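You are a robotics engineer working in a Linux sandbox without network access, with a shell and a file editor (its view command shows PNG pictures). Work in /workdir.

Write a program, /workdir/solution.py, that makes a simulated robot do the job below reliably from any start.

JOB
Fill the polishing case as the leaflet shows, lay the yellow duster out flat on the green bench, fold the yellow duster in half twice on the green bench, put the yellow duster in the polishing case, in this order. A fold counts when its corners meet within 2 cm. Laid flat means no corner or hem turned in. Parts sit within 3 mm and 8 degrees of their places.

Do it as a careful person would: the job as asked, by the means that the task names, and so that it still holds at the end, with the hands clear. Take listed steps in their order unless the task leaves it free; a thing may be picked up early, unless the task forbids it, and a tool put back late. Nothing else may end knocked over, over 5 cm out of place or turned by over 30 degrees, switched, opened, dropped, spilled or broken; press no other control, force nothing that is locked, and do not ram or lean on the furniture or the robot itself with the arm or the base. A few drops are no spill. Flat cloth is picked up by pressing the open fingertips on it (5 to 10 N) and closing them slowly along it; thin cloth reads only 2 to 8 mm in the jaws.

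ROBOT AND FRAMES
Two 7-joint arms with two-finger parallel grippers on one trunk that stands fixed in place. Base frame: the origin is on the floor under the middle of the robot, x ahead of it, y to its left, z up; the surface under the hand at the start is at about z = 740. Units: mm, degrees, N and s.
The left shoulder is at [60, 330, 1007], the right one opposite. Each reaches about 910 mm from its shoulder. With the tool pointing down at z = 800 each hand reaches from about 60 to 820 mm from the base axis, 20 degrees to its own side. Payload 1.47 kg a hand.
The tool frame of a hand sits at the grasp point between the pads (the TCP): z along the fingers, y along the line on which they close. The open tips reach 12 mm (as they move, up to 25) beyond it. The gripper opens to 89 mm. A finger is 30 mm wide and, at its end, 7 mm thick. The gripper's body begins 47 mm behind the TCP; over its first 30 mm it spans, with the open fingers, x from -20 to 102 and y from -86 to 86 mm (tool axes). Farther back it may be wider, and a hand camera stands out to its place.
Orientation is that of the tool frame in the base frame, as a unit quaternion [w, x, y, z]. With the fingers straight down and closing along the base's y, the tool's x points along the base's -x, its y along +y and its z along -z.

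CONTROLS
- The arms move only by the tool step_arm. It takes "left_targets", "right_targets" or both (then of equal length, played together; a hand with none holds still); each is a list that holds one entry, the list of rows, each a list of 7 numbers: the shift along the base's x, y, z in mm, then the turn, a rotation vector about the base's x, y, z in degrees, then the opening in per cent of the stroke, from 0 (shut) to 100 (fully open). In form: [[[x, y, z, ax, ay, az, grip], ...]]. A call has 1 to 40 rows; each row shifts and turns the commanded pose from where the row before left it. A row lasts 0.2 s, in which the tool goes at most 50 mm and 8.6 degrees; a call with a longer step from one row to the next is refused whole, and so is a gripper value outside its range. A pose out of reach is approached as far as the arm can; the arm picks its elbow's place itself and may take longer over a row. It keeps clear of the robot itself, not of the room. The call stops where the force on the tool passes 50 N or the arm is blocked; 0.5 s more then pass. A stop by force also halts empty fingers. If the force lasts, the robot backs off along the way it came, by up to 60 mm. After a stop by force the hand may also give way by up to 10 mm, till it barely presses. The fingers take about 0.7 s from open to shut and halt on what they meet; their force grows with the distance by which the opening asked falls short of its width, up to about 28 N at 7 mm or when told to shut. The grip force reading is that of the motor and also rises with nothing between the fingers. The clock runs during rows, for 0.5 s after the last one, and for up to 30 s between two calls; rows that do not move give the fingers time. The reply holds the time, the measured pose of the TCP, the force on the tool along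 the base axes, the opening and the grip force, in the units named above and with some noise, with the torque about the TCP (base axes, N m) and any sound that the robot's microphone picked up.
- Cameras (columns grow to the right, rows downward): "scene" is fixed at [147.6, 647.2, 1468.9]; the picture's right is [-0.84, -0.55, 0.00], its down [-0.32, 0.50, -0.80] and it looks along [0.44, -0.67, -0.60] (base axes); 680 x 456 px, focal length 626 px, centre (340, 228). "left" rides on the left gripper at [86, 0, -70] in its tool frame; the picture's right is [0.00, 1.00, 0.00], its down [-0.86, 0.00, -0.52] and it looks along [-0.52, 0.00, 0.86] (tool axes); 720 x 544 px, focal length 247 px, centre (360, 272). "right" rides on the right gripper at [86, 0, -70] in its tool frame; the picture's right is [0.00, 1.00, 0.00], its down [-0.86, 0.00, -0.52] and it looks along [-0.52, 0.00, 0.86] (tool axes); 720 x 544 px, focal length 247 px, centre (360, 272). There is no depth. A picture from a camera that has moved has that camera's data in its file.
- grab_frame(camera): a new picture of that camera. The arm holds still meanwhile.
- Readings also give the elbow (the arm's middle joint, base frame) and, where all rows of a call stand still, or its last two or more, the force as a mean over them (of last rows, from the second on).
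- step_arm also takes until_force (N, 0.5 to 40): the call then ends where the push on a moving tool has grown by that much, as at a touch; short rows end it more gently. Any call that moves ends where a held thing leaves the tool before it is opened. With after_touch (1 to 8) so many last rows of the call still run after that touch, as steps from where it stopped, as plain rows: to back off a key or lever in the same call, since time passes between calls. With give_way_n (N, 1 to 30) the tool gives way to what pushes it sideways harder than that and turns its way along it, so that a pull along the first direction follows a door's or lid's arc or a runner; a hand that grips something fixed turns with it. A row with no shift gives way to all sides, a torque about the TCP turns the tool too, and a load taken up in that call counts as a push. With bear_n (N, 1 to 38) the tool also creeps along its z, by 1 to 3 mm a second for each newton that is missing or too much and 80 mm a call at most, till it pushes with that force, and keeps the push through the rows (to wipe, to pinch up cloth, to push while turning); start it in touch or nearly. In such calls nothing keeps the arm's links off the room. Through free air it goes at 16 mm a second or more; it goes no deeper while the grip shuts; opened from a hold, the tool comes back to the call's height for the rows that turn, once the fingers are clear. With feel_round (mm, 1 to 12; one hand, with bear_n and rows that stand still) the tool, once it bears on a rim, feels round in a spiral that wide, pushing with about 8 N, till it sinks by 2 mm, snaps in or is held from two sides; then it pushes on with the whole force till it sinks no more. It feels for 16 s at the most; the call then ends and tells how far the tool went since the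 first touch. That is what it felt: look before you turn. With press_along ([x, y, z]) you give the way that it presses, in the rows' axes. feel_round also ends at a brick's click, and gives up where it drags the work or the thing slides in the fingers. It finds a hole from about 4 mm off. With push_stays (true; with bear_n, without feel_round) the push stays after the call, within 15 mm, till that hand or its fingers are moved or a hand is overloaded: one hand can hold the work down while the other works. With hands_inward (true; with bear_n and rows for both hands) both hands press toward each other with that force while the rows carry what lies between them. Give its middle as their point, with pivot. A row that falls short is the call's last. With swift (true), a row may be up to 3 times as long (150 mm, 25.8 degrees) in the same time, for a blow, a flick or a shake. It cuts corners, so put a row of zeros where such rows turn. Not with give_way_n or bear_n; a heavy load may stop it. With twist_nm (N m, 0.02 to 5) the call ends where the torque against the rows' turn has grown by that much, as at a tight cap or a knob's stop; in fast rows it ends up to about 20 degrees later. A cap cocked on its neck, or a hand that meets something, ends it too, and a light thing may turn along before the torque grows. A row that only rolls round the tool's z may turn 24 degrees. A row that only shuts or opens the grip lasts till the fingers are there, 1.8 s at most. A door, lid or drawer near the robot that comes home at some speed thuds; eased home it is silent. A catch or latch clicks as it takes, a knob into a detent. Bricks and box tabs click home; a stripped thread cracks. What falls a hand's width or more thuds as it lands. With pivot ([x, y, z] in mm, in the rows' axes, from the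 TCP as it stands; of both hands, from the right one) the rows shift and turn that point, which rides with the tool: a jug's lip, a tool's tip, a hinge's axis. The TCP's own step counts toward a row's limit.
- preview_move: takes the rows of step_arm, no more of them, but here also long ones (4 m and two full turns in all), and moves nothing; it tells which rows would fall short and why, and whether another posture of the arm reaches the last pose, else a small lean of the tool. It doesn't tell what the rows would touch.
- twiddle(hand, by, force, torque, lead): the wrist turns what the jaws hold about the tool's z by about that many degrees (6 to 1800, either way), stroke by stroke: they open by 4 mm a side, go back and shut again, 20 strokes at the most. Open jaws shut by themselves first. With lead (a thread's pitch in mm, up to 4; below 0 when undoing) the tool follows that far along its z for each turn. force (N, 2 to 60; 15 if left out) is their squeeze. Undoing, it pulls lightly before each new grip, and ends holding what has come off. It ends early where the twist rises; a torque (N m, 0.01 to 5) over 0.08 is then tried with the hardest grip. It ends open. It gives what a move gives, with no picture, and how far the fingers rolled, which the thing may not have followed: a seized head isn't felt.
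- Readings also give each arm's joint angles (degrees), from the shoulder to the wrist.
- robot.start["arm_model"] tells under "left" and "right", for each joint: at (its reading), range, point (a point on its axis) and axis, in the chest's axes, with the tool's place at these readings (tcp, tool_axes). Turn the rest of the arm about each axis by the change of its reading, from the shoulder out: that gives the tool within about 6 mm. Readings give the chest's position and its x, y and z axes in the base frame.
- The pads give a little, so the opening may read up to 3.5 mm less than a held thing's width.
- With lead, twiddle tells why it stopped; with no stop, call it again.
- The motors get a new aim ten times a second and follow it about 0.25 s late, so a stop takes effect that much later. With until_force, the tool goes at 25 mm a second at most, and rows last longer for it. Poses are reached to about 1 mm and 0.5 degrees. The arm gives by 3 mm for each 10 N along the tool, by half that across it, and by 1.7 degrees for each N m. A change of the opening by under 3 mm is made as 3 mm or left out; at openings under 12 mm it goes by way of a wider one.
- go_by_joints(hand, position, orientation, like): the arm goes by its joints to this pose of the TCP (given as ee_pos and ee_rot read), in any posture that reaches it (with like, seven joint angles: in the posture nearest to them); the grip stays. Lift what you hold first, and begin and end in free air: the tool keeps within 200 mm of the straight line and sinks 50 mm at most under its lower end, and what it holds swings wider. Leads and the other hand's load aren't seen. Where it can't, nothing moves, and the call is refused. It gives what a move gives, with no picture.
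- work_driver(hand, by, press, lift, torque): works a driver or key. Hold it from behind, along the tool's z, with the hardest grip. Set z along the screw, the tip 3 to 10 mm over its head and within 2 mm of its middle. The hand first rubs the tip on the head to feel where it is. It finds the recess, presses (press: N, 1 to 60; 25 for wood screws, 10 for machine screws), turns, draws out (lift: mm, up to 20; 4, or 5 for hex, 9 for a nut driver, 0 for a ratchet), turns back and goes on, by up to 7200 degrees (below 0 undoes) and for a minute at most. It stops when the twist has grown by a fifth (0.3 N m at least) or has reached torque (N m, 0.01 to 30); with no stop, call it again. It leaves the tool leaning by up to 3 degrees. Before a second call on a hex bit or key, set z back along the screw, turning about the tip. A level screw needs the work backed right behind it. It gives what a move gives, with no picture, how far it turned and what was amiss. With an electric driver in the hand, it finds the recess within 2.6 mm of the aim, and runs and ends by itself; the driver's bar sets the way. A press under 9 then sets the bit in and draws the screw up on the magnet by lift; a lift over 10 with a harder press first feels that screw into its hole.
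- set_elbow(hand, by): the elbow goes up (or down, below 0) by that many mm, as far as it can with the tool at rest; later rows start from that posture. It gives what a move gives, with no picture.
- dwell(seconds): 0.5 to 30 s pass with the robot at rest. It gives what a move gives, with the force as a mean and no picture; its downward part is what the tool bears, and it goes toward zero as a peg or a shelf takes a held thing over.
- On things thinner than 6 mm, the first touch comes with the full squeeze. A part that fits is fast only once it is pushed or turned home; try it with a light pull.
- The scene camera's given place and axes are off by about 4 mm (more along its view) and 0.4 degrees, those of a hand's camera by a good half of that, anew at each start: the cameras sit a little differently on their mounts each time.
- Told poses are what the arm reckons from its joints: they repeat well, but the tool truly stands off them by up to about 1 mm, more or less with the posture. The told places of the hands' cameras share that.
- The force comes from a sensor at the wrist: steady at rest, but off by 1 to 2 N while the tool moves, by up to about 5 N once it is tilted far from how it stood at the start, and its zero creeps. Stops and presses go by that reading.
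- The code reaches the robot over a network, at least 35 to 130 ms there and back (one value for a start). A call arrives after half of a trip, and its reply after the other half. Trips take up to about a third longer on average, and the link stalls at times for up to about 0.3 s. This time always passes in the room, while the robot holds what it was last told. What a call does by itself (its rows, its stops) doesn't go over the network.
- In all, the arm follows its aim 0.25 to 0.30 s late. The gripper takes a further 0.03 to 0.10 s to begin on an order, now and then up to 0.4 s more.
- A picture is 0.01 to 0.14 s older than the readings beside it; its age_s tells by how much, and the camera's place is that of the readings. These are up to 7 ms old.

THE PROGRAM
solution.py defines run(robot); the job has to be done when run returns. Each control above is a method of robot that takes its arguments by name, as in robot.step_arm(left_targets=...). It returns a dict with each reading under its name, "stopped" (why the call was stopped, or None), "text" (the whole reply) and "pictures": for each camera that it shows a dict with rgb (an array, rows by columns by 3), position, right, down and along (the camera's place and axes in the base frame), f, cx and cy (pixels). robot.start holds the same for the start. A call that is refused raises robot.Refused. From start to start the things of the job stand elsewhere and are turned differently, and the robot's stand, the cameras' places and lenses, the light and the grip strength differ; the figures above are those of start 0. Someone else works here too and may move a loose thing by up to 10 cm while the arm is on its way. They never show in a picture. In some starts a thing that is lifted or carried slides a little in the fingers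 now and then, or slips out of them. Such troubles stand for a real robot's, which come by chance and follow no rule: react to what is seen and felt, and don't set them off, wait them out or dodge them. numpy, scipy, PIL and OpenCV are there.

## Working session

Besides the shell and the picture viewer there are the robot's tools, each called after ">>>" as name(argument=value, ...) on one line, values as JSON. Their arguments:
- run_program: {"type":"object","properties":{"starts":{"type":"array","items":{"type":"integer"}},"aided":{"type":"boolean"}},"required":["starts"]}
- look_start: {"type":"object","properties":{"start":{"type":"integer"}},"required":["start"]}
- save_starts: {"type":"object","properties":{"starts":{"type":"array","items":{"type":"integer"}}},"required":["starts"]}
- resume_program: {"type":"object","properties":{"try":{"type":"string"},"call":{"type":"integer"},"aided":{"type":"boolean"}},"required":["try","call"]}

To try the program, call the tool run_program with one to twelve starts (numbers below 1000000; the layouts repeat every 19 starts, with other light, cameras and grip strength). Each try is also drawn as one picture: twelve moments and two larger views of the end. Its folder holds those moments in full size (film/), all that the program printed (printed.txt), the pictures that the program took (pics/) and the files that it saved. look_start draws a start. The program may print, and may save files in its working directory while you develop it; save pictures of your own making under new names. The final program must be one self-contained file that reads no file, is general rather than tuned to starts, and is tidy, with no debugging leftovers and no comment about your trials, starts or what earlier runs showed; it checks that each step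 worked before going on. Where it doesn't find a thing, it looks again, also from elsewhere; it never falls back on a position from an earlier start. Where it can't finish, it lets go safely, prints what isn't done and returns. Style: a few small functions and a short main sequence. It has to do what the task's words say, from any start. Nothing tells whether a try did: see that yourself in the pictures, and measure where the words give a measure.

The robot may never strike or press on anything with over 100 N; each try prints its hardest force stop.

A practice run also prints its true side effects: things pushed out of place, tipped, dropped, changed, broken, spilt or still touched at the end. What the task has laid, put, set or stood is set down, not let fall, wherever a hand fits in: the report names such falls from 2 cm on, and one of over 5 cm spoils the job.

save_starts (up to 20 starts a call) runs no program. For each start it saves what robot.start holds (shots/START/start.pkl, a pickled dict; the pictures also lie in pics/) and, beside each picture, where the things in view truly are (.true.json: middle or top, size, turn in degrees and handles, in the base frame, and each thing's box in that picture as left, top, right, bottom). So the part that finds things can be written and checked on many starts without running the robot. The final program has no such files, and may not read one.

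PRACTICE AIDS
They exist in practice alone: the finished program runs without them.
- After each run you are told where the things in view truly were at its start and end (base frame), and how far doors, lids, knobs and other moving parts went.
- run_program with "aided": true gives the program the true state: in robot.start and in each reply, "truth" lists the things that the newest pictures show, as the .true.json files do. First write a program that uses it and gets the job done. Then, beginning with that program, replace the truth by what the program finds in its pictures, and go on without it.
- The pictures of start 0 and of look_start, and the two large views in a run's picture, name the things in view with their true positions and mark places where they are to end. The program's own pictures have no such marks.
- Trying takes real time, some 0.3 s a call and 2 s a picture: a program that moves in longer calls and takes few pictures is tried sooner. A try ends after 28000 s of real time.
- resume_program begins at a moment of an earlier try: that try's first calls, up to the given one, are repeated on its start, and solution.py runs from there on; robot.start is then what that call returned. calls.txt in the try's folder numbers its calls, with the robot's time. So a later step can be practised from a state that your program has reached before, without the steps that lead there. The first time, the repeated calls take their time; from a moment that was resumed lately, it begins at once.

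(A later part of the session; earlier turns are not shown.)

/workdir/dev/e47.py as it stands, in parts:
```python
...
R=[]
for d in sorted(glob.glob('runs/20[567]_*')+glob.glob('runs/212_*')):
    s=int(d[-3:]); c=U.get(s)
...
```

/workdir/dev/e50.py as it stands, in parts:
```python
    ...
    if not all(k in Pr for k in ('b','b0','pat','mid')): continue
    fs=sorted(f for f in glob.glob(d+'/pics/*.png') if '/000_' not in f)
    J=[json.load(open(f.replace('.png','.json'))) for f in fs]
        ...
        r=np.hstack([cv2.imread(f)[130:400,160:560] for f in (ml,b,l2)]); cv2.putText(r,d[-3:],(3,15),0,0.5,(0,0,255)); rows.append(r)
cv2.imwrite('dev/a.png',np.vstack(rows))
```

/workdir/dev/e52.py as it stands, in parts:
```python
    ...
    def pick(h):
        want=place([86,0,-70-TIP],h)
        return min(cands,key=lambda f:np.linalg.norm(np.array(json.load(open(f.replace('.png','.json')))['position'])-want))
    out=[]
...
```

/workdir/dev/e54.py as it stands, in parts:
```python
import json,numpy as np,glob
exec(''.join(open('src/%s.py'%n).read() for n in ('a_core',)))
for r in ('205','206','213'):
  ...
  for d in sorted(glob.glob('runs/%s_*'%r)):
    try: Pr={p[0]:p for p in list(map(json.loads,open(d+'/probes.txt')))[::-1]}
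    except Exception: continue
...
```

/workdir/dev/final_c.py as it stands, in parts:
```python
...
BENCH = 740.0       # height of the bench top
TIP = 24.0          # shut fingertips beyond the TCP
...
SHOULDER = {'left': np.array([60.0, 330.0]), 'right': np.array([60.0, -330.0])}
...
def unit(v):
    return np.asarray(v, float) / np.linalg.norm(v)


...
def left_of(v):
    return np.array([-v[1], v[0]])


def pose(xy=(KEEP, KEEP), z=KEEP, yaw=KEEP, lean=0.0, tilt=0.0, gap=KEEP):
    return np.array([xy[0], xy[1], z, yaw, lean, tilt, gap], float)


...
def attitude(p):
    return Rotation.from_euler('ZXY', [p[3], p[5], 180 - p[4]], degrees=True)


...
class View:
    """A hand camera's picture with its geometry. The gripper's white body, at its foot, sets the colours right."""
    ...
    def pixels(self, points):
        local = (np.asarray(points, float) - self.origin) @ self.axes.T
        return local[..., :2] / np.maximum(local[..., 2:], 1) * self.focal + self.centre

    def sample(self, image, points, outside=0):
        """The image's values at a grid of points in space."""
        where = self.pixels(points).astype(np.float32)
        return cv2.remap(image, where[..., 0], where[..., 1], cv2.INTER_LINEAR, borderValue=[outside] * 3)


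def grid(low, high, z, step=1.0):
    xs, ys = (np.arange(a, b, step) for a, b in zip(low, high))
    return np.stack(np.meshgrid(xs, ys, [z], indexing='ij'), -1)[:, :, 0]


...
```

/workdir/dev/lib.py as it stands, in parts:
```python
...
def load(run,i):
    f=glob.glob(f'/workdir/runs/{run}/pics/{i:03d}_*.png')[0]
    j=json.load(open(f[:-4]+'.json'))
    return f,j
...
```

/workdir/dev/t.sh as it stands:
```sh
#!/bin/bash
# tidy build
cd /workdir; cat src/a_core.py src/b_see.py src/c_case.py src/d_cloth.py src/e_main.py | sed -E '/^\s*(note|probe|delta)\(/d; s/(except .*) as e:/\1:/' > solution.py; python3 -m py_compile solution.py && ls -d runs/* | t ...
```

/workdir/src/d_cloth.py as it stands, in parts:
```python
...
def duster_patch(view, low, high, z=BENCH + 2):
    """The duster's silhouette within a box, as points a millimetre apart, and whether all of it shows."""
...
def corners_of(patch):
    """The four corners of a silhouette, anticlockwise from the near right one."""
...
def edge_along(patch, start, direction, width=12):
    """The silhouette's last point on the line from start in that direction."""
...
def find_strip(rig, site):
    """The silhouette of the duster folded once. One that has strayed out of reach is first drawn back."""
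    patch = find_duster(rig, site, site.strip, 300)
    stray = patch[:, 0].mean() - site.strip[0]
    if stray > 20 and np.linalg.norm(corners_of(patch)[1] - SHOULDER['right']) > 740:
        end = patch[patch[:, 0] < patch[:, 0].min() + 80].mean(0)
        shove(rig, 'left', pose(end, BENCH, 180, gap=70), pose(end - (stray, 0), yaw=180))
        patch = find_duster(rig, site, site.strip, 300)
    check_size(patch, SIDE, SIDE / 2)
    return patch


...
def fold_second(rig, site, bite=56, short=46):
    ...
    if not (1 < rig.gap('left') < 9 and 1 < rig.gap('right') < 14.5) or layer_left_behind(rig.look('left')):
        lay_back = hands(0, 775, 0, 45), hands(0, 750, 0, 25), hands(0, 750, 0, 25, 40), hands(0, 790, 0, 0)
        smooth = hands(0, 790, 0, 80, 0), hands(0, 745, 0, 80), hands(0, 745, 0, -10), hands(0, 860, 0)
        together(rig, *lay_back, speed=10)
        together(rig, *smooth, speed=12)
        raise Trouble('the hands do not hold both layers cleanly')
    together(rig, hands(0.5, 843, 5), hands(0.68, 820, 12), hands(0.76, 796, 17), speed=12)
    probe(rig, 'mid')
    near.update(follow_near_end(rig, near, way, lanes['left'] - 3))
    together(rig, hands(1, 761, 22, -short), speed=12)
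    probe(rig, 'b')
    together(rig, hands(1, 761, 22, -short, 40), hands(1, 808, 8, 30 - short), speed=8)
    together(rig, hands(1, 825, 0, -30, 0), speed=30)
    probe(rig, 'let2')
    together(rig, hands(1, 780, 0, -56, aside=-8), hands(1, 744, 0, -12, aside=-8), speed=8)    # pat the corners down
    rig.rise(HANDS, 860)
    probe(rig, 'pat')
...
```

```bash
cd /workdir; cat > dev/e55.py <<'E'
import json,numpy as np,cv2,sys,glob,pickle,re
exec(open('dev/e53.py').read().split('G={')[0])
exec(''.join(open('src/%s.py'%n).read() for n in ('a_core','b_see','c_case','d_cloth')))
U={**A,**B,**C}
def V(f,err=(0,0,0)):
    j=json.load(open(f.replace('.png','.json'))); j['rgb']=cv2.imread(f)[...,::-1]
    ax=np.array([j[k] for k in ('right','down','along')]); 
    T=np.array([[0,1,0],[-0.856,0,-0.517],[-0.517,0,0.856]]); Rm=ax.T@T   # tool axes as columns
    v=View(j,Rm@np.array(err)); v.tip=np.array(j['position'])+Rm@np.array([-86,0,70+TIP]); v.Rm=Rm
    return v
def fing(v):
    u,w=v.pixels(v.tip).round().astype(int)
    g=v.rgb[w+12:w+30,u-45:u+46,0]
    dark=g<(np.percentile(g,10)+np.percentile(g[:,:8],50))/2
    cols=np.flatnonzero(dark.mean(0)>0.5)
    return u-45+(cols[0]+cols[-1])/2-v.pixels(v.tip)[0]
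R=[]
for d in sorted(glob.glob('runs/20[567]_*')+glob.glob('runs/21[234]_*')):
    s=int(d[-3:]); c=U.get(s)
    if c is None:
        try: c=[p for p in map(json.loads,open(d+'/probes.txt')) if p[0]=='case'][-1][1]
        except Exception: continue
    c=np.array(c,float)[:,:2]
    fs=sorted(f for f in glob.glob(d+'/pics/*.png') if '/000_' not in f)
    J=[json.load(open(f.replace('.png','.json'))) for f in fs]
    i=[i for i,(f,j) in enumerate(zip(fs,J)) if 'right' in f and j['position'][2]<880 and j['along'][1]>0.6 and abs(j['right'][2])>0.2][-1]
    k=[m for m in range(i) if 'left' in fs[m] and abs(J[m]['position'][2]-1040)<4][-1]
    cal=[m for m in range(i) if 'left' in fs[m] and abs(J[m]['position'][2]-1140)<4][-2:]
    one,other=(duster_patch(V(fs[m]),(200,-110),(1000,600))[0].mean(0) for m in cal)
    err=attitude(pose(yaw=90)).inv().apply(np.append((one-other)/2,0))
    patch,_=duster_patch(V(fs[k],err),(200,-110),(900,400)); corners=corners_of(patch)
    way = unit(corners[3] - corners[2]); across = left_of(way)
    near=edge_along(patch, corners[3] + across * 25, way); far=edge_along(patch, corners[2] + across * 25, -way, 15)
    v=V(fs[i-1],err); p=duster_patch(v,near-70,near+70)[0]; on=(edge_along(p,near,way)-near)@way
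    du=fing(v); v.centre[0]+=du
    p=duster_patch(v,near-70,near+70)[0]; on2=(edge_along(p,near,way)-near)@way
    q=p@unit(way-across); cn=p[np.argsort(q)[-3:]].mean(0)
    pf=duster_patch(v,near-(-20,60),near+(230,90),BENCH+6)[0]
    fold=np.sort(((pf-v.tip[:2])@way)[(pf-cn)@across<20])[3]
    gain={'205':1,'206':1.4}.get(d[5:8],1.3)
    e=c[2:].mean(0)-c[:2].mean(0)
    R.append([s,gain,on,on2-on,(cn-near)@way-on2,fold,np.linalg.norm(far-near),(corners[2]-far)@way,-e[0],-e[0]-(gain-1.3)*on]); print(d[5:8],np.round(R[-1],1).tolist(),err.round(1),round(du,1))
R=np.array(R); pickle.dump(R,open('dev/e55.pkl','wb'))
def reg(cols,y):
    X=np.c_[R[:,cols],np.ones(len(R))]; w=np.linalg.lstsq(X,R[:,y],rcond=None)[0]; r=R[:,y]-X@w
    H=np.diag(X@np.linalg.pinv(X)); print(cols,y,w.round(2),'sd',r.std().round(1),'loo',(r/(1-H)).std().round(1))
print(R.std(0).round(1))
for c in ([],[2],[3],[4],[5],[6],[7],[3,4],[2,3,4,5],[2,3,4,5,6,7]): reg(c,9)
E
python3 dev/e55.py
```

```text
205 [319.0, 1.0, -5.6, 0.4, 1.6, -90.2, 309.3, 2.4, 2.0, 0.3] [-3.4 -0.2  0. ] 0.4
205 [320.0, 1.0, -9.4, -1.1, 2.2, -91.8, 305.9, 1.7, 5.0, 2.2] [-0.  -0.3  0. ] -2.3
205 [321.0, 1.0, -11.1, 0.0, 2.7, -94.4, 312.8, -0.4, 8.0, 4.7] [-1.4 -0.8  0. ] 0.1
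205 [322.0, 1.0, 2.8, 0.1, 1.0, -85.0, 307.2, 7.0, -6.0, -5.2] [-2.1 -0.6  0. ] 0.2
205 [323.0, 1.0, -3.8, -2.2, 0.7, -85.7, 302.1, 2.4, 2.5, 1.4] [-2.5  3.   0. ] -4.4
205 [324.0, 1.0, -10.6, 1.9, 2.5, -89.0, 306.6, 3.3, -12.5, -15.7] [-0.8 -1.5  0. ] 3.5
205 [326.0, 1.0, -5.6, 0.0, 2.5, -87.9, 307.4, -0.4, -4.5, -6.2] [-0.5 -0.1  0. ] 0.2
205 [327.0, 1.0, -9.8, 0.1, 2.0, -91.5, 309.8, 1.8, -1.5, -4.4] [-0.6 -0.1  0. ] 0.2
205 [328.0, 1.0, -7.4, -1.1, 2.2, -96.2, 311.6, 1.3, 4.0, 1.8] [-2.2  1.1  0. ] -2.1
205 [329.0, 1.0, -6.5, 0.6, 0.7, -88.9, 308.4, -0.4, -6.0, -7.9] [ 3.2  0.5 -0. ] 1.1
205 [330.0, 1.0, 5.9, 0.9, 1.4, -93.6, 312.3, 0.2, 1.0, 2.8] [ 0.8 -1.2 -0. ] 1.9
206 [332.0, 1.4, -7.9, -0.1, 1.6, -89.8, 308.7, 7.8, 11.0, 11.8] [-2.6 -0.9  0. ] -0.3
206 [333.0, 1.4, -3.2, 2.0, 1.5, -87.3, 308.2, 5.0, -1.5, -1.2] [ 1.  -1.8 -0. ] 4.2
206 [334.0, 1.4, -5.1, -1.5, 1.9, -92.6, 309.5, 0.6, -9.0, -8.5] [-1.3  1.4  0. ] -2.8
206 [335.0, 1.4, 7.6, 0.0, 0.5, -78.6, 309.0, 7.3, 12.5, 11.7] [ 0.3  1.4 -0. ] 0.2
206 [336.0, 1.4, 7.1, -1.0, 1.5, -80.6, 303.3, 0.8, -2.0, -2.7] [ 3.1  0.7 -0. ] -2.3
206 [337.0, 1.4, -4.9, -1.0, 2.5, -92.5, 308.7, 0.7, -4.5, -4.0] [ 2.1  2.2 -0. ] -1.9
206 [338.0, 1.4, 5.9, -1.5, 1.1, -85.3, 308.3, 7.8, 2.0, 1.4] [-1.2  0.8  0. ] -2.5
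206 [339.0, 1.4, 3.4, 1.0, 1.9, -91.6, 312.7, 1.6, 2.5, 2.2] [-0.1 -2.6  0. ] 2.2
206 [340.0, 1.4, -10.5, -0.4, 2.3, -92.1, 308.3, 1.5, -2.5, -1.4] [-3.   0.6  0. ] -1.3
206 [341.0, 1.4, 4.1, 0.0, 1.1, -75.3, 304.2, 1.2, -3.0, -3.4] [ 0.7  0.5 -0. ] 0.0
206 [342.0, 1.4, 2.0, 0.2, 2.0, -84.0, 304.8, 1.6, -3.5, -3.7] [-4.  -0.8  0. ] 0.6
207 [343.0, 1.3, 6.7, 0.0, 2.1, -83.8, 310.2, 1.0, -3.5, -3.5] [-0.3  1.   0. ] 0.1
207 [344.0, 1.3, -6.6, -16.6, 2.6, -115.6, 306.9, 1.6, 9.0, 9.0] [ 0.3  3.  -0. ] -33.0
207 [348.0, 1.3, -2.3, 1.1, 1.2, -88.1, 309.4, 8.6, -4.0, -4.0] [-1.1 -1.9  0. ] 2.3
207 [349.0, 1.3, -5.5, 0.5, 1.4, -88.2, 305.5, 0.7, 6.0, 6.0] [-0.7  2.7  0. ] 0.6
207 [350.0, 1.3, 4.5, 1.0, 2.1, -81.8, 307.2, 2.9, -10.0, -10.0] [-0.  -0.2  0. ] 2.0
207 [351.0, 1.3, -4.8, -11.0, 1.3, -104.9, 306.5, 1.0, -2.5, -2.5] [-0.2  6.7  0. ] -21.7
207 [352.0, 1.3, -0.4, -0.5, 1.2, -85.1, 307.0, 8.2, 2.5, 2.5] [-1.7  0.9  0. ] -1.2
212 [353.0, 1.3, -6.3, -1.1, 1.9, -91.1, 310.7, 1.2, -1.5, -1.5] [-0.7  3.9  0. ] -2.2
212 [354.0, 1.3, -2.8, -1.2, 1.5, -86.7, 307.0, 2.0, -1.5, -1.5] [-2.6  2.3  0. ] -2.5
212 [355.0, 1.3, 9.1, 0.3, 1.0, -81.4, 308.6, 0.8, -2.0, -2.0] [-4.7 -0.7  0. ] 0.9
212 [356.0, 1.3, -7.9, -0.8, 2.6, -91.2, 309.0, 2.0, 1.5, 1.5] [-0.6  0.5  0. ] -1.4
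212 [357.0, 1.3, -6.6, -0.1, 2.0, -89.2, 306.4, 7.1, -2.5, -2.5] [-0.3  1.6  0. ] -0.6
212 [358.0, 1.3, 4.6, -0.3, 1.6, -82.9, 307.5, 9.3, -6.5, -6.5] [-1.4 -1.6  0. ] -0.4
212 [359.0, 1.3, -7.0, 0.4, 1.9, -91.0, 308.4, 1.7, -1.0, -1.0] [-2.7 -1.6  0. ] 1.6
212 [360.0, 1.3, -8.0, 0.3, 2.0, -89.4, 307.3, -0.3, 6.5, 6.5] [ 3. -1. -0.] 0.9
212 [361.0, 1.3, -3.9, 1.2, 0.5, -92.2, 313.0, 1.6, 1.0, 1.0] [-0.9 -0.7  0. ] 2.8
212 [362.0, 1.3, -6.0, 0.2, 2.7, -90.8, 305.9, 2.5, -16.5, -16.5] [-3.2 -0.7  0. ] 0.4
212 [364.0, 1.3, -2.9, 1.6, 1.3, -83.9, 306.6, 0.5, 7.5, 7.5] [-1.8  0.   0. ] 3.4
212 [365.0, 1.3, -6.0, 0.0, 0.8, -85.9, 307.8, 10.5, 3.0, 3.0] [-6.2  0.5  0. ] -0.0
213 [367.0, 1.3, -9.8, -1.0, 2.2, -88.8, 304.1, -0.1, -11.5, -11.5] [-0.4 -0.6  0. ] -1.9
213 [368.0, 1.3, 7.5, -0.1, 0.7, -86.2, 310.5, 0.7, -0.5, -0.5] [ 2.2 -0.7 -0. ] -0.2
213 [369.0, 1.3, -5.3, 0.9, 1.1, -88.3, 308.7, 0.8, -3.5, -3.5] [-0.6  1.5  0. ] 1.6
213 [370.0, 1.3, 8.4, 0.5, 1.3, -86.9, 306.9, 4.2, 1.5, 1.5] [-2.   2.4  0. ] 0.8
213 [371.0, 1.3, -10.4, 0.1, 1.7, -90.7, 310.1, -0.2, 11.5, 11.5] [ 0.7  3.6 -0. ] 0.4
213 [373.0, 1.3, 4.0, 0.5, 1.2, -83.9, 309.4, 7.7, -6.0, -6.0] [-3.5  0.5  0. ] 1.1
213 [374.0, 1.3, 9.2, 0.4, 1.7, -77.4, 310.1, 1.7, 6.0, 6.0] [ 3.8 -1.6 -0. ] 1.6
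213 [377.0, 1.3, 9.6, 0.4, 1.3, -80.1, 302.2, -2.6, 4.5, 4.5] [ 0.2 -1.3 -0. ] 0.7
213 [378.0, 1.3, -7.9, -1.5, 2.4, -93.7, 309.0, 2.3, -2.0, -2.0] [-0.9 -0.1  0. ] -2.3
213 [379.0, 1.3, -1.9, 0.2, 1.2, -83.5, 303.6, 7.2, -2.5, -2.5] [-2.7 -1.6  0. ] 0.6
214 [382.0, 1.3, 4.4, 0.0, 2.2, -84.8, 307.1, 2.4, -5.0, -5.0] [-1.3  0.9  0. ] 0.3
214 [383.0, 1.3, -4.8, 1.1, 0.7, -83.9, 305.9, 1.2, -0.0, 0.0] [-0.6  0.7  0. ] 2.2
214 [384.0, 1.3, 8.6, 0.5, 0.2, -85.7, 310.2, 9.3, 1.5, 1.5] [-3.2 -1.9  0. ] 1.2
214 [385.0, 1.3, -5.7, 0.6, 0.9, -87.2, 306.7, 9.6, 12.0, 12.0] [-0.3  0.9  0. ] 0.7
214 [386.0, 1.3, 4.4, -0.8, 0.2, -84.0, 288.4, 1.5, 22.5, 22.5] [-5.  -2.7  0. ] -1.2
214 [387.0, 1.3, -3.6, -2.2, 1.3, -89.8, 307.9, 0.6, 1.0, 1.0] [ 0.7  0.2 -0. ] -4.4
214 [388.0, 1.3, -10.0, -0.4, 1.9, -85.2, 305.9, 0.9, 9.0, 9.0] [ 0.2 -0.  -0. ] -1.0
214 [389.0, 1.3, -6.5, 0.3, 1.6, -87.5, 308.2, 8.5, 8.5, 8.5] [ 1.5  1.2 -0. ] 0.2
214 [390.0, 1.3, -11.7, 1.0, 2.9, -85.7, 307.9, -0.2, 2.5, 2.5] [ 0.8 -3.6 -0. ] 2.2
214 [391.0, 1.3, 6.4, -0.3, 0.9, -78.8, 303.6, 2.0, -12.0, -12.0] [ 0.5 -0.5 -0. ] -0.6
[21.4  0.1  6.4  2.7  0.7  6.1  3.5  3.2  6.8  6.9]
[] 9 [-0.02] sd 6.9 loo 7.0
[2] 9 [-0.01 -0.04] sd 6.9 loo 7.1
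[3] 9 [-0.32 -0.16] sd 6.8 loo 7.1
[4] 9 [-2.88  4.55] sd 6.6 loo 6.9
[5] 9 [-0.07 -6.16] sd 6.9 loo 7.1
[6] 9 [ -0.36 111.69] sd 6.8 loo 7.8
[7] 9 [ 0.17 -0.51] sd 6.9 loo 7.1
[3, 4] 9 [-0.44 -3.16  4.8 ] sd 6.5 loo 7.1
[2, 3, 4, 5] 9 [-0.19 -0.36 -4.18 -0.04  2.52] sd 6.4 loo 7.3
[2, 3, 4, 5, 6, 7] 9 [-0.13 -0.08 -3.87 -0.2  -0.3   0.03 82.12] sd 6.4 loo 8.7
```

```bash
cd /workdir; cat > dev/e56.py <<'E'
import json,numpy as np,cv2,sys,glob
exec(''.join(open('src/%s.py'%n).read() for n in ('a_core','b_see','c_case','d_cloth')))
def V(f):
    j=json.load(open(f.replace('.png','.json'))); j['rgb']=cv2.imread(f)[...,::-1]
    return View(j)
rows=[]
for run in sys.argv[1:]:
    d='runs/'+run.replace('_','_start')
    fs=sorted(f for f in glob.glob(d+'/pics/*.png') if '/000_' not in f)
    J=[json.load(open(f.replace('.png','.json'))) for f in fs]
    i=[i for i,(f,j) in enumerate(zip(fs,J)) if 'right' in f and j['position'][2]<880 and j['along'][1]>0.6 and abs(j['right'][2])>0.2][-1]
    k=[m for m in range(i) if 'left' in fs[m] and abs(J[m]['position'][2]-1040)<4][-1]
    cal=[m for m in range(i) if 'left' in fs[m] and abs(J[m]['position'][2]-1140)<4][-1]
    out=[]
    for m,sz in ((cal,(360,360)),(k,(360,216))):
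        v=V(fs[m]); p,_=duster_patch(v,(200,-110),(1000,600)); lo=(p.min(0)+p.max(0))/2-np.array(sz)/2
        st=sz[1]/270
        im=v.sample(v.rgb,grid(lo,lo+sz,742,st)); g=im.mean(2); im=im*(1+2*(g-cv2.GaussianBlur(g,(0,0),8))/g.clip(20))[...,None].clip(0.3,1.3)*170/np.median(g[90:150,90:150])*0.8
        out.append(np.ascontiguousarray(im.clip(0,255).astype(np.uint8)[...,::-1].transpose(1,0,2)[::-1])[:270])
    out=[cv2.resize(o,(w,270)) for o,w in zip(out,(270,450))]
    r=np.hstack(out); cv2.putText(r,run,(3,12),0,0.45,(0,0,255)); rows.append(r)
if len(rows)%2: rows.append(rows[0]*0)
cv2.imwrite('dev/a.png',np.vstack([np.hstack(rows[i:i+2]) for i in range(0,len(rows),2)]))
E
python3 dev/e56.py 214_386 214_391 214_385 214_388 212_362 213_367 213_371 214_387
```

```text
(no output)
```

View /workdir/dev/a.png

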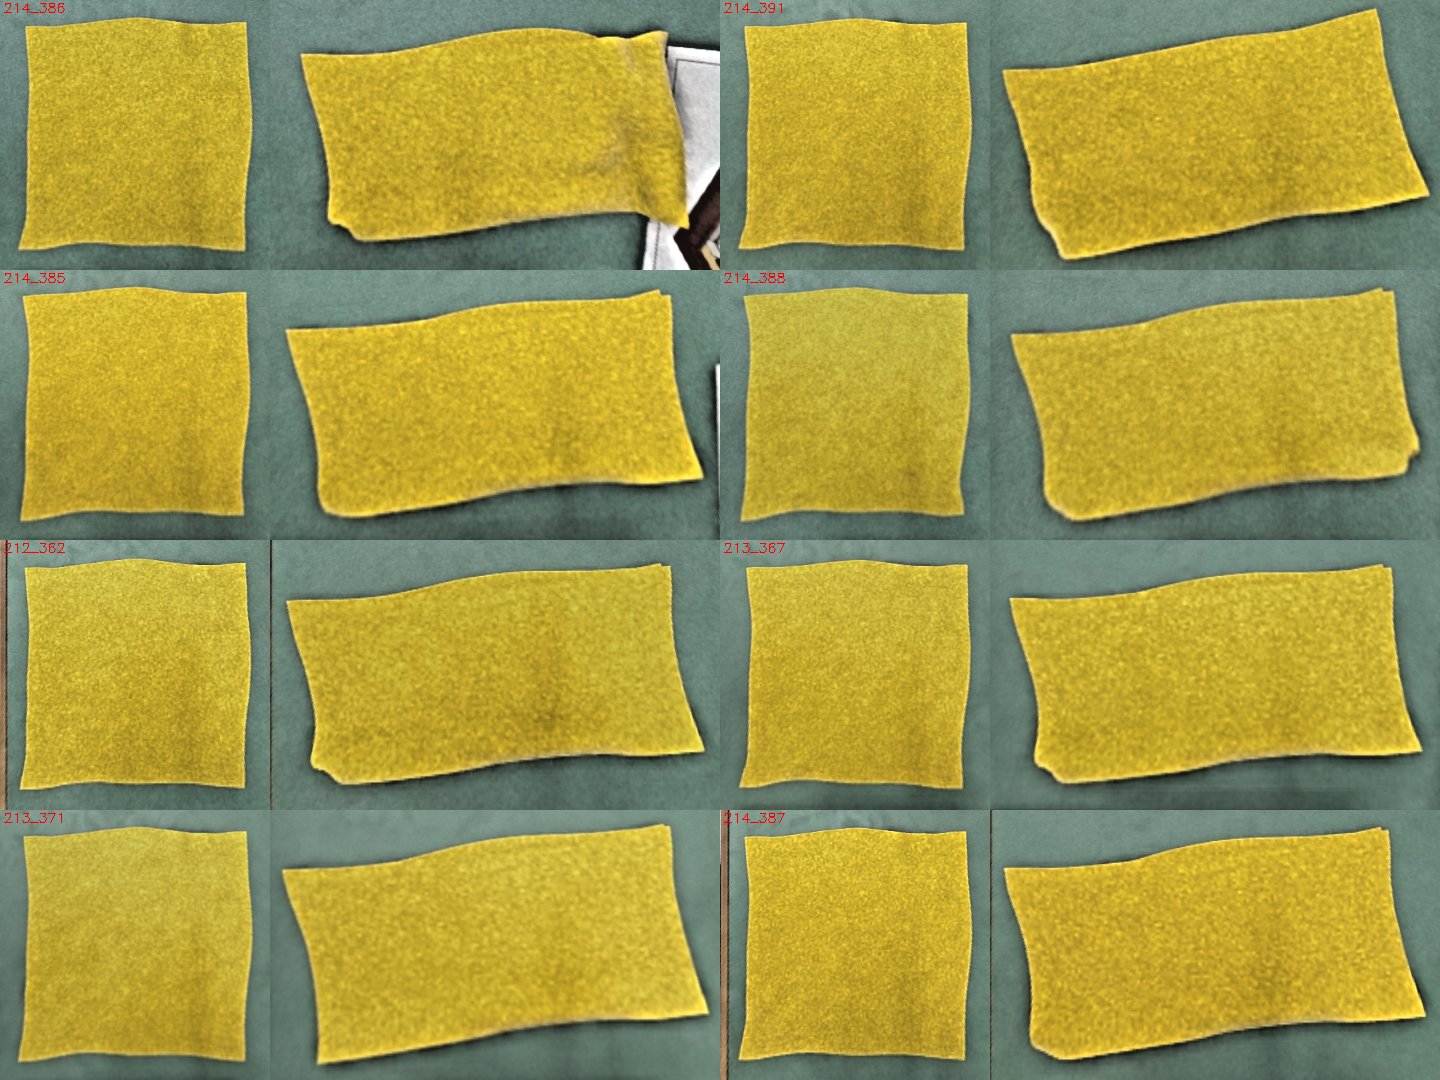

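```bash
cd /workdir; cat > dev/e57.py <<'E'
import json,numpy as np,cv2,sys,glob
rows=[]
for grp in sys.argv[1:]:
  a=[];b=[]
  for run in grp.split(','):
    d='runs/'+run.replace('_','_start')
    fs=sorted(f for f in glob.glob(d+'/pics/*.png') if '/000_' not in f)
    J=[json.load(open(f.replace('.png','.json'))) for f in fs]
    i=[i for i,(f,j) in enumerate(zip(fs,J)) if 'right' in f and j['position'][2]<880 and j['along'][1]>0.6 and abs(j['right'][2])>0.2][-1]
    im=cv2.imread(fs[i-1])[215:365,325:400].astype(np.float32); im=im*(200/np.percentile(im[...,2],80)); g=cv2.GaussianBlur(im,(0,0),3); im=(im+0.8*(im-g)).clip(0,255).astype(np.uint8)
    r=cv2.resize(im,(225,450),interpolation=cv2.INTER_CUBIC); cv2.putText(r,run,(3,12),0,0.45,(0,0,255)); a.append(r)
  rows.append(np.hstack(a))
cv2.imwrite('dev/a.png',np.vstack(rows))
E
python3 dev/e57.py 212_362,205_324,213_367,214_391,207_350,206_334,205_329 214_383,214_387,212_359,212_361,212_356,205_330,213_368 213_371,214_385,206_332,206_335,207_344,214_388,214_389
```

```text
(no output)
```

View /workdir/dev/a.png

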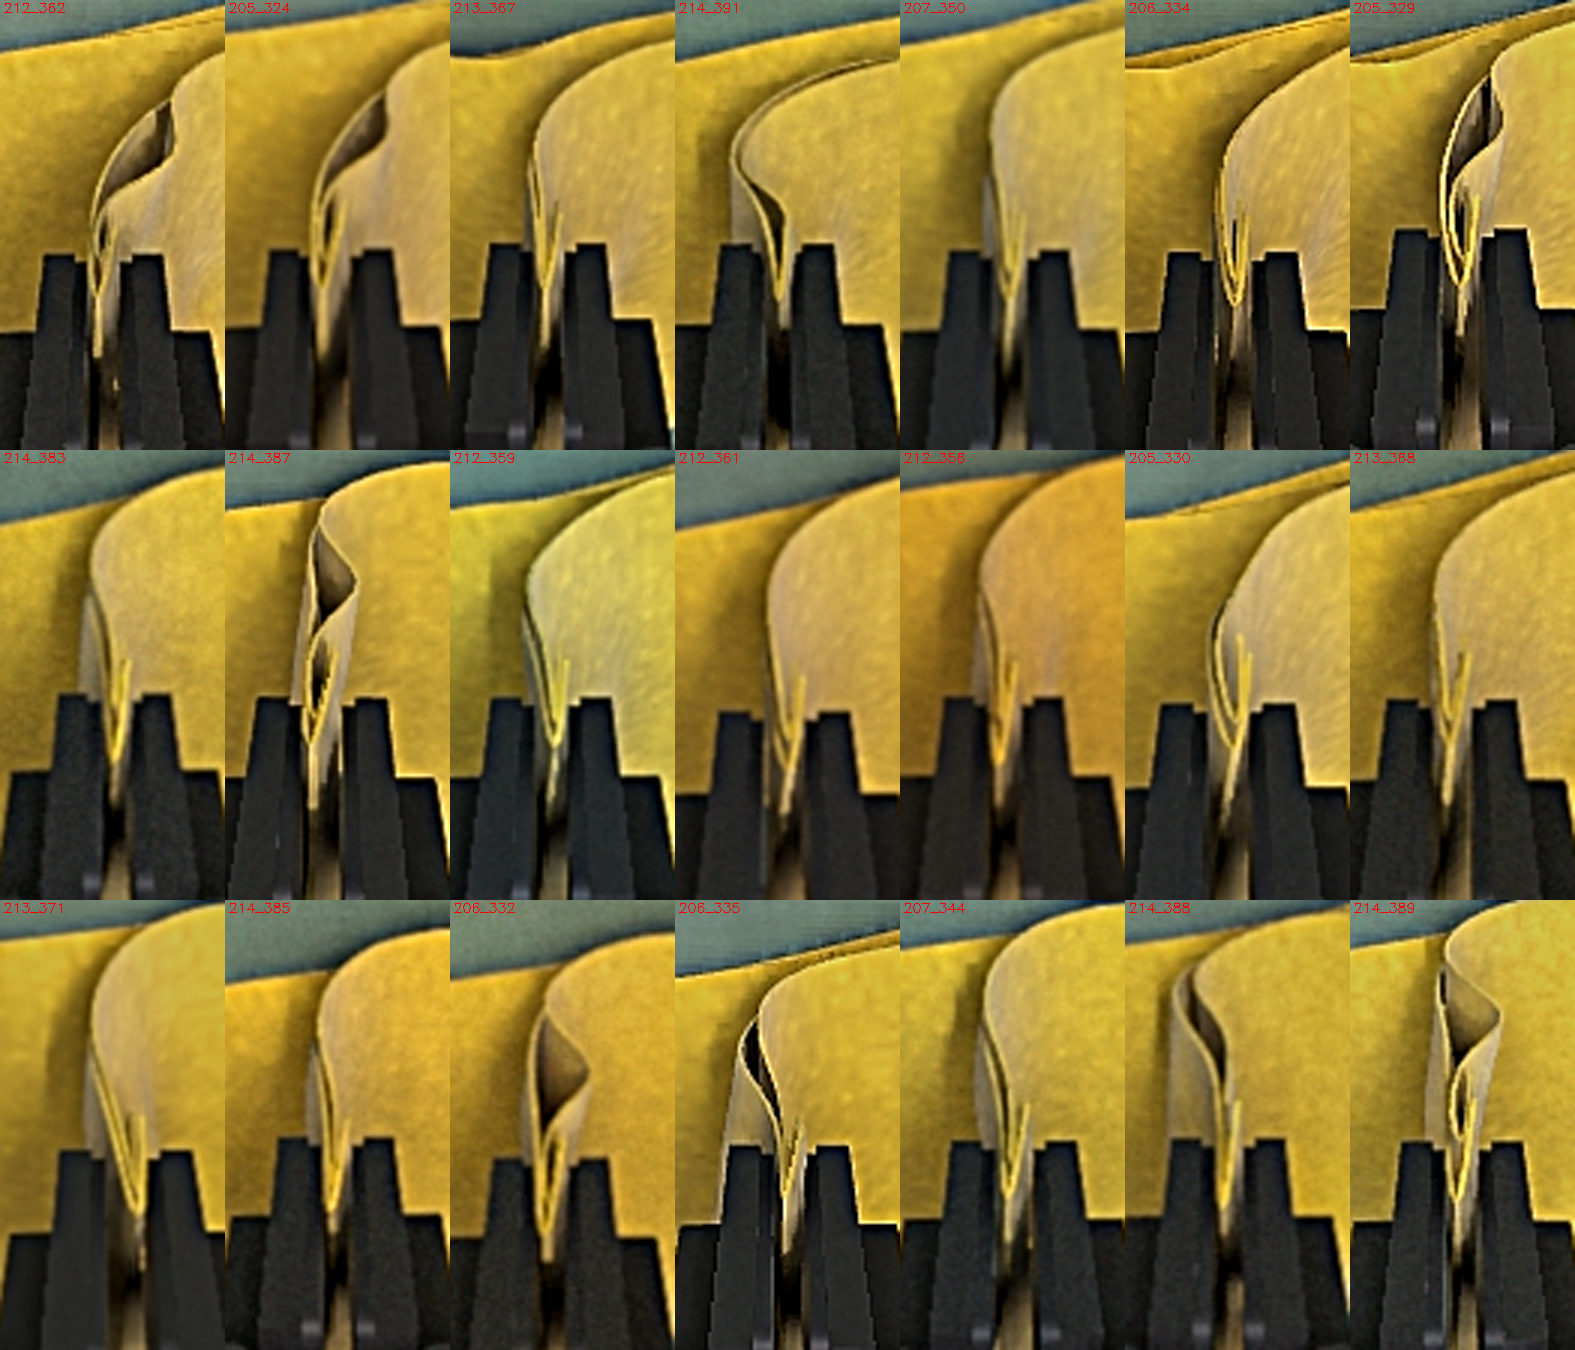

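```bash
cd /workdir; ls runs/214_start386/pics/*.png | tail -22 | xargs -n1 basename | tr '\n' ' '; python3 - <<'E'
import cv2,glob,numpy as np
fs=sorted(glob.glob('/workdir/runs/214_start386/pics/*.png'))[-16:-4]
ims=[]
for f in fs:
    im=cv2.resize(cv2.imread(f),(360,272)); cv2.putText(im,f[-14:],(3,14),0,0.5,(0,0,255)); ims.append(im)
cv2.imwrite('/workdir/dev/a.png',np.vstack([np.hstack(ims[i:i+4]) for i in range(0,12,4)]))
E
sed -n 252,283p runs/214_start386/calls.txt | tr '\n' ';'
```

```text
213_right.png 218_right.png 222_right.png 229_left.png 237_left.png 248_left.png 259_left.png 262_left.png 265_left.png 269_left.png 272_left.png 287_left.png 316_left.png 325_left.png 329_left.png 331_right.png 348_right.png 355_left.png 359_left.png 362_left.png 370_left.png 387_right.png 252 404.6 s step_arm;253 407.1 s step_arm;254 408.9 s step_arm;255 410.3 s step_arm;256 411.6 s step_arm;257 414.0 s step_arm;258 416.6 s step_arm;259 422.0 s step_arm;260 428.6 s step_arm;261 429.9 s step_arm;262 431.1 s step_arm;263 432.3 s step_arm;264 433.5 s step_arm;265 434.3 s step_arm;266 437.5 s step_arm;267 439.5 s go_by_joints;268 440.3 s step_arm;269 444.9 s step_arm;270 447.2 s go_by_joints;271 449.8 s step_arm;272 451.0 s step_arm;273 451.1 s grab_frame;274 452.8 s go_by_joints;275 455.4 s go_by_joints;276 457.4 s step_arm;277 459.1 s step_arm;278 460.3 s step_arm;279 462.7 s step_arm;280 465.3 s step_arm;281 466.6 s step_arm;282 466.6 s grab_frame;283 470.5 s step_arm;
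```

View /workdir/dev/a.png

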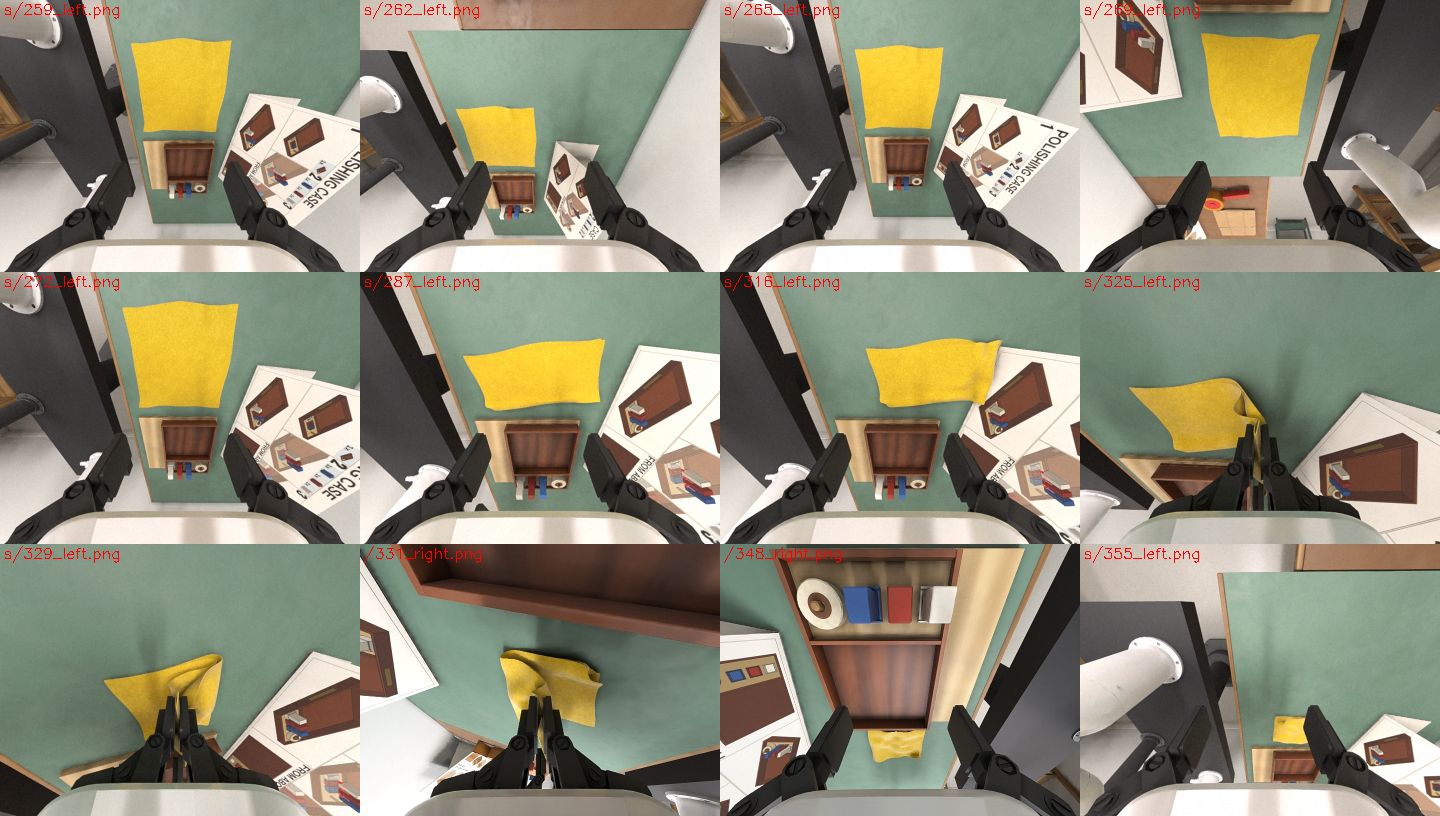

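```bash
cd /workdir; python3 - <<'E'
def sub(f,a,b,n=1):
    s=open(f).read(); assert s.count(a)==n,(f,a,s.count(a)); open(f,'w').write(s.replace(a,b))
sub('src/d_cloth.py',"    if stray > 20 and np.linalg.norm(corners_of(patch)[1] - SHOULDER['right']) > 740:","    if stray > 20:")
sub('src/d_cloth.py','One that has strayed out of reach is first drawn back.','If it has been pushed away, it is first drawn back smooth.')
sub('src/d_cloth.py',"lanes['left'] - 3))","lanes['left'] - 2))")
E
dev/t.sh; awk 'length>120' solution.py; cp solution.py dev/final_d.py; mkdir -p dev/src_d; cp src/* dev/src_d/; diff dev/final_c.py solution.py
```

```text
runs/214_start391
751c751
<     """The silhouette of the duster folded once. One that has strayed out of reach is first drawn back."""
---
>     """The silhouette of the duster folded once. If it has been pushed away, it is first drawn back smooth."""
754c754
<     if stray > 20 and np.linalg.norm(corners_of(patch)[1] - SHOULDER['right']) > 740:
---
>     if stray > 20:
815c815
<     near.update(follow_near_end(rig, near, way, lanes['left'] - 3))
---
>     near.update(follow_near_end(rig, near, way, lanes['left'] - 2))
```

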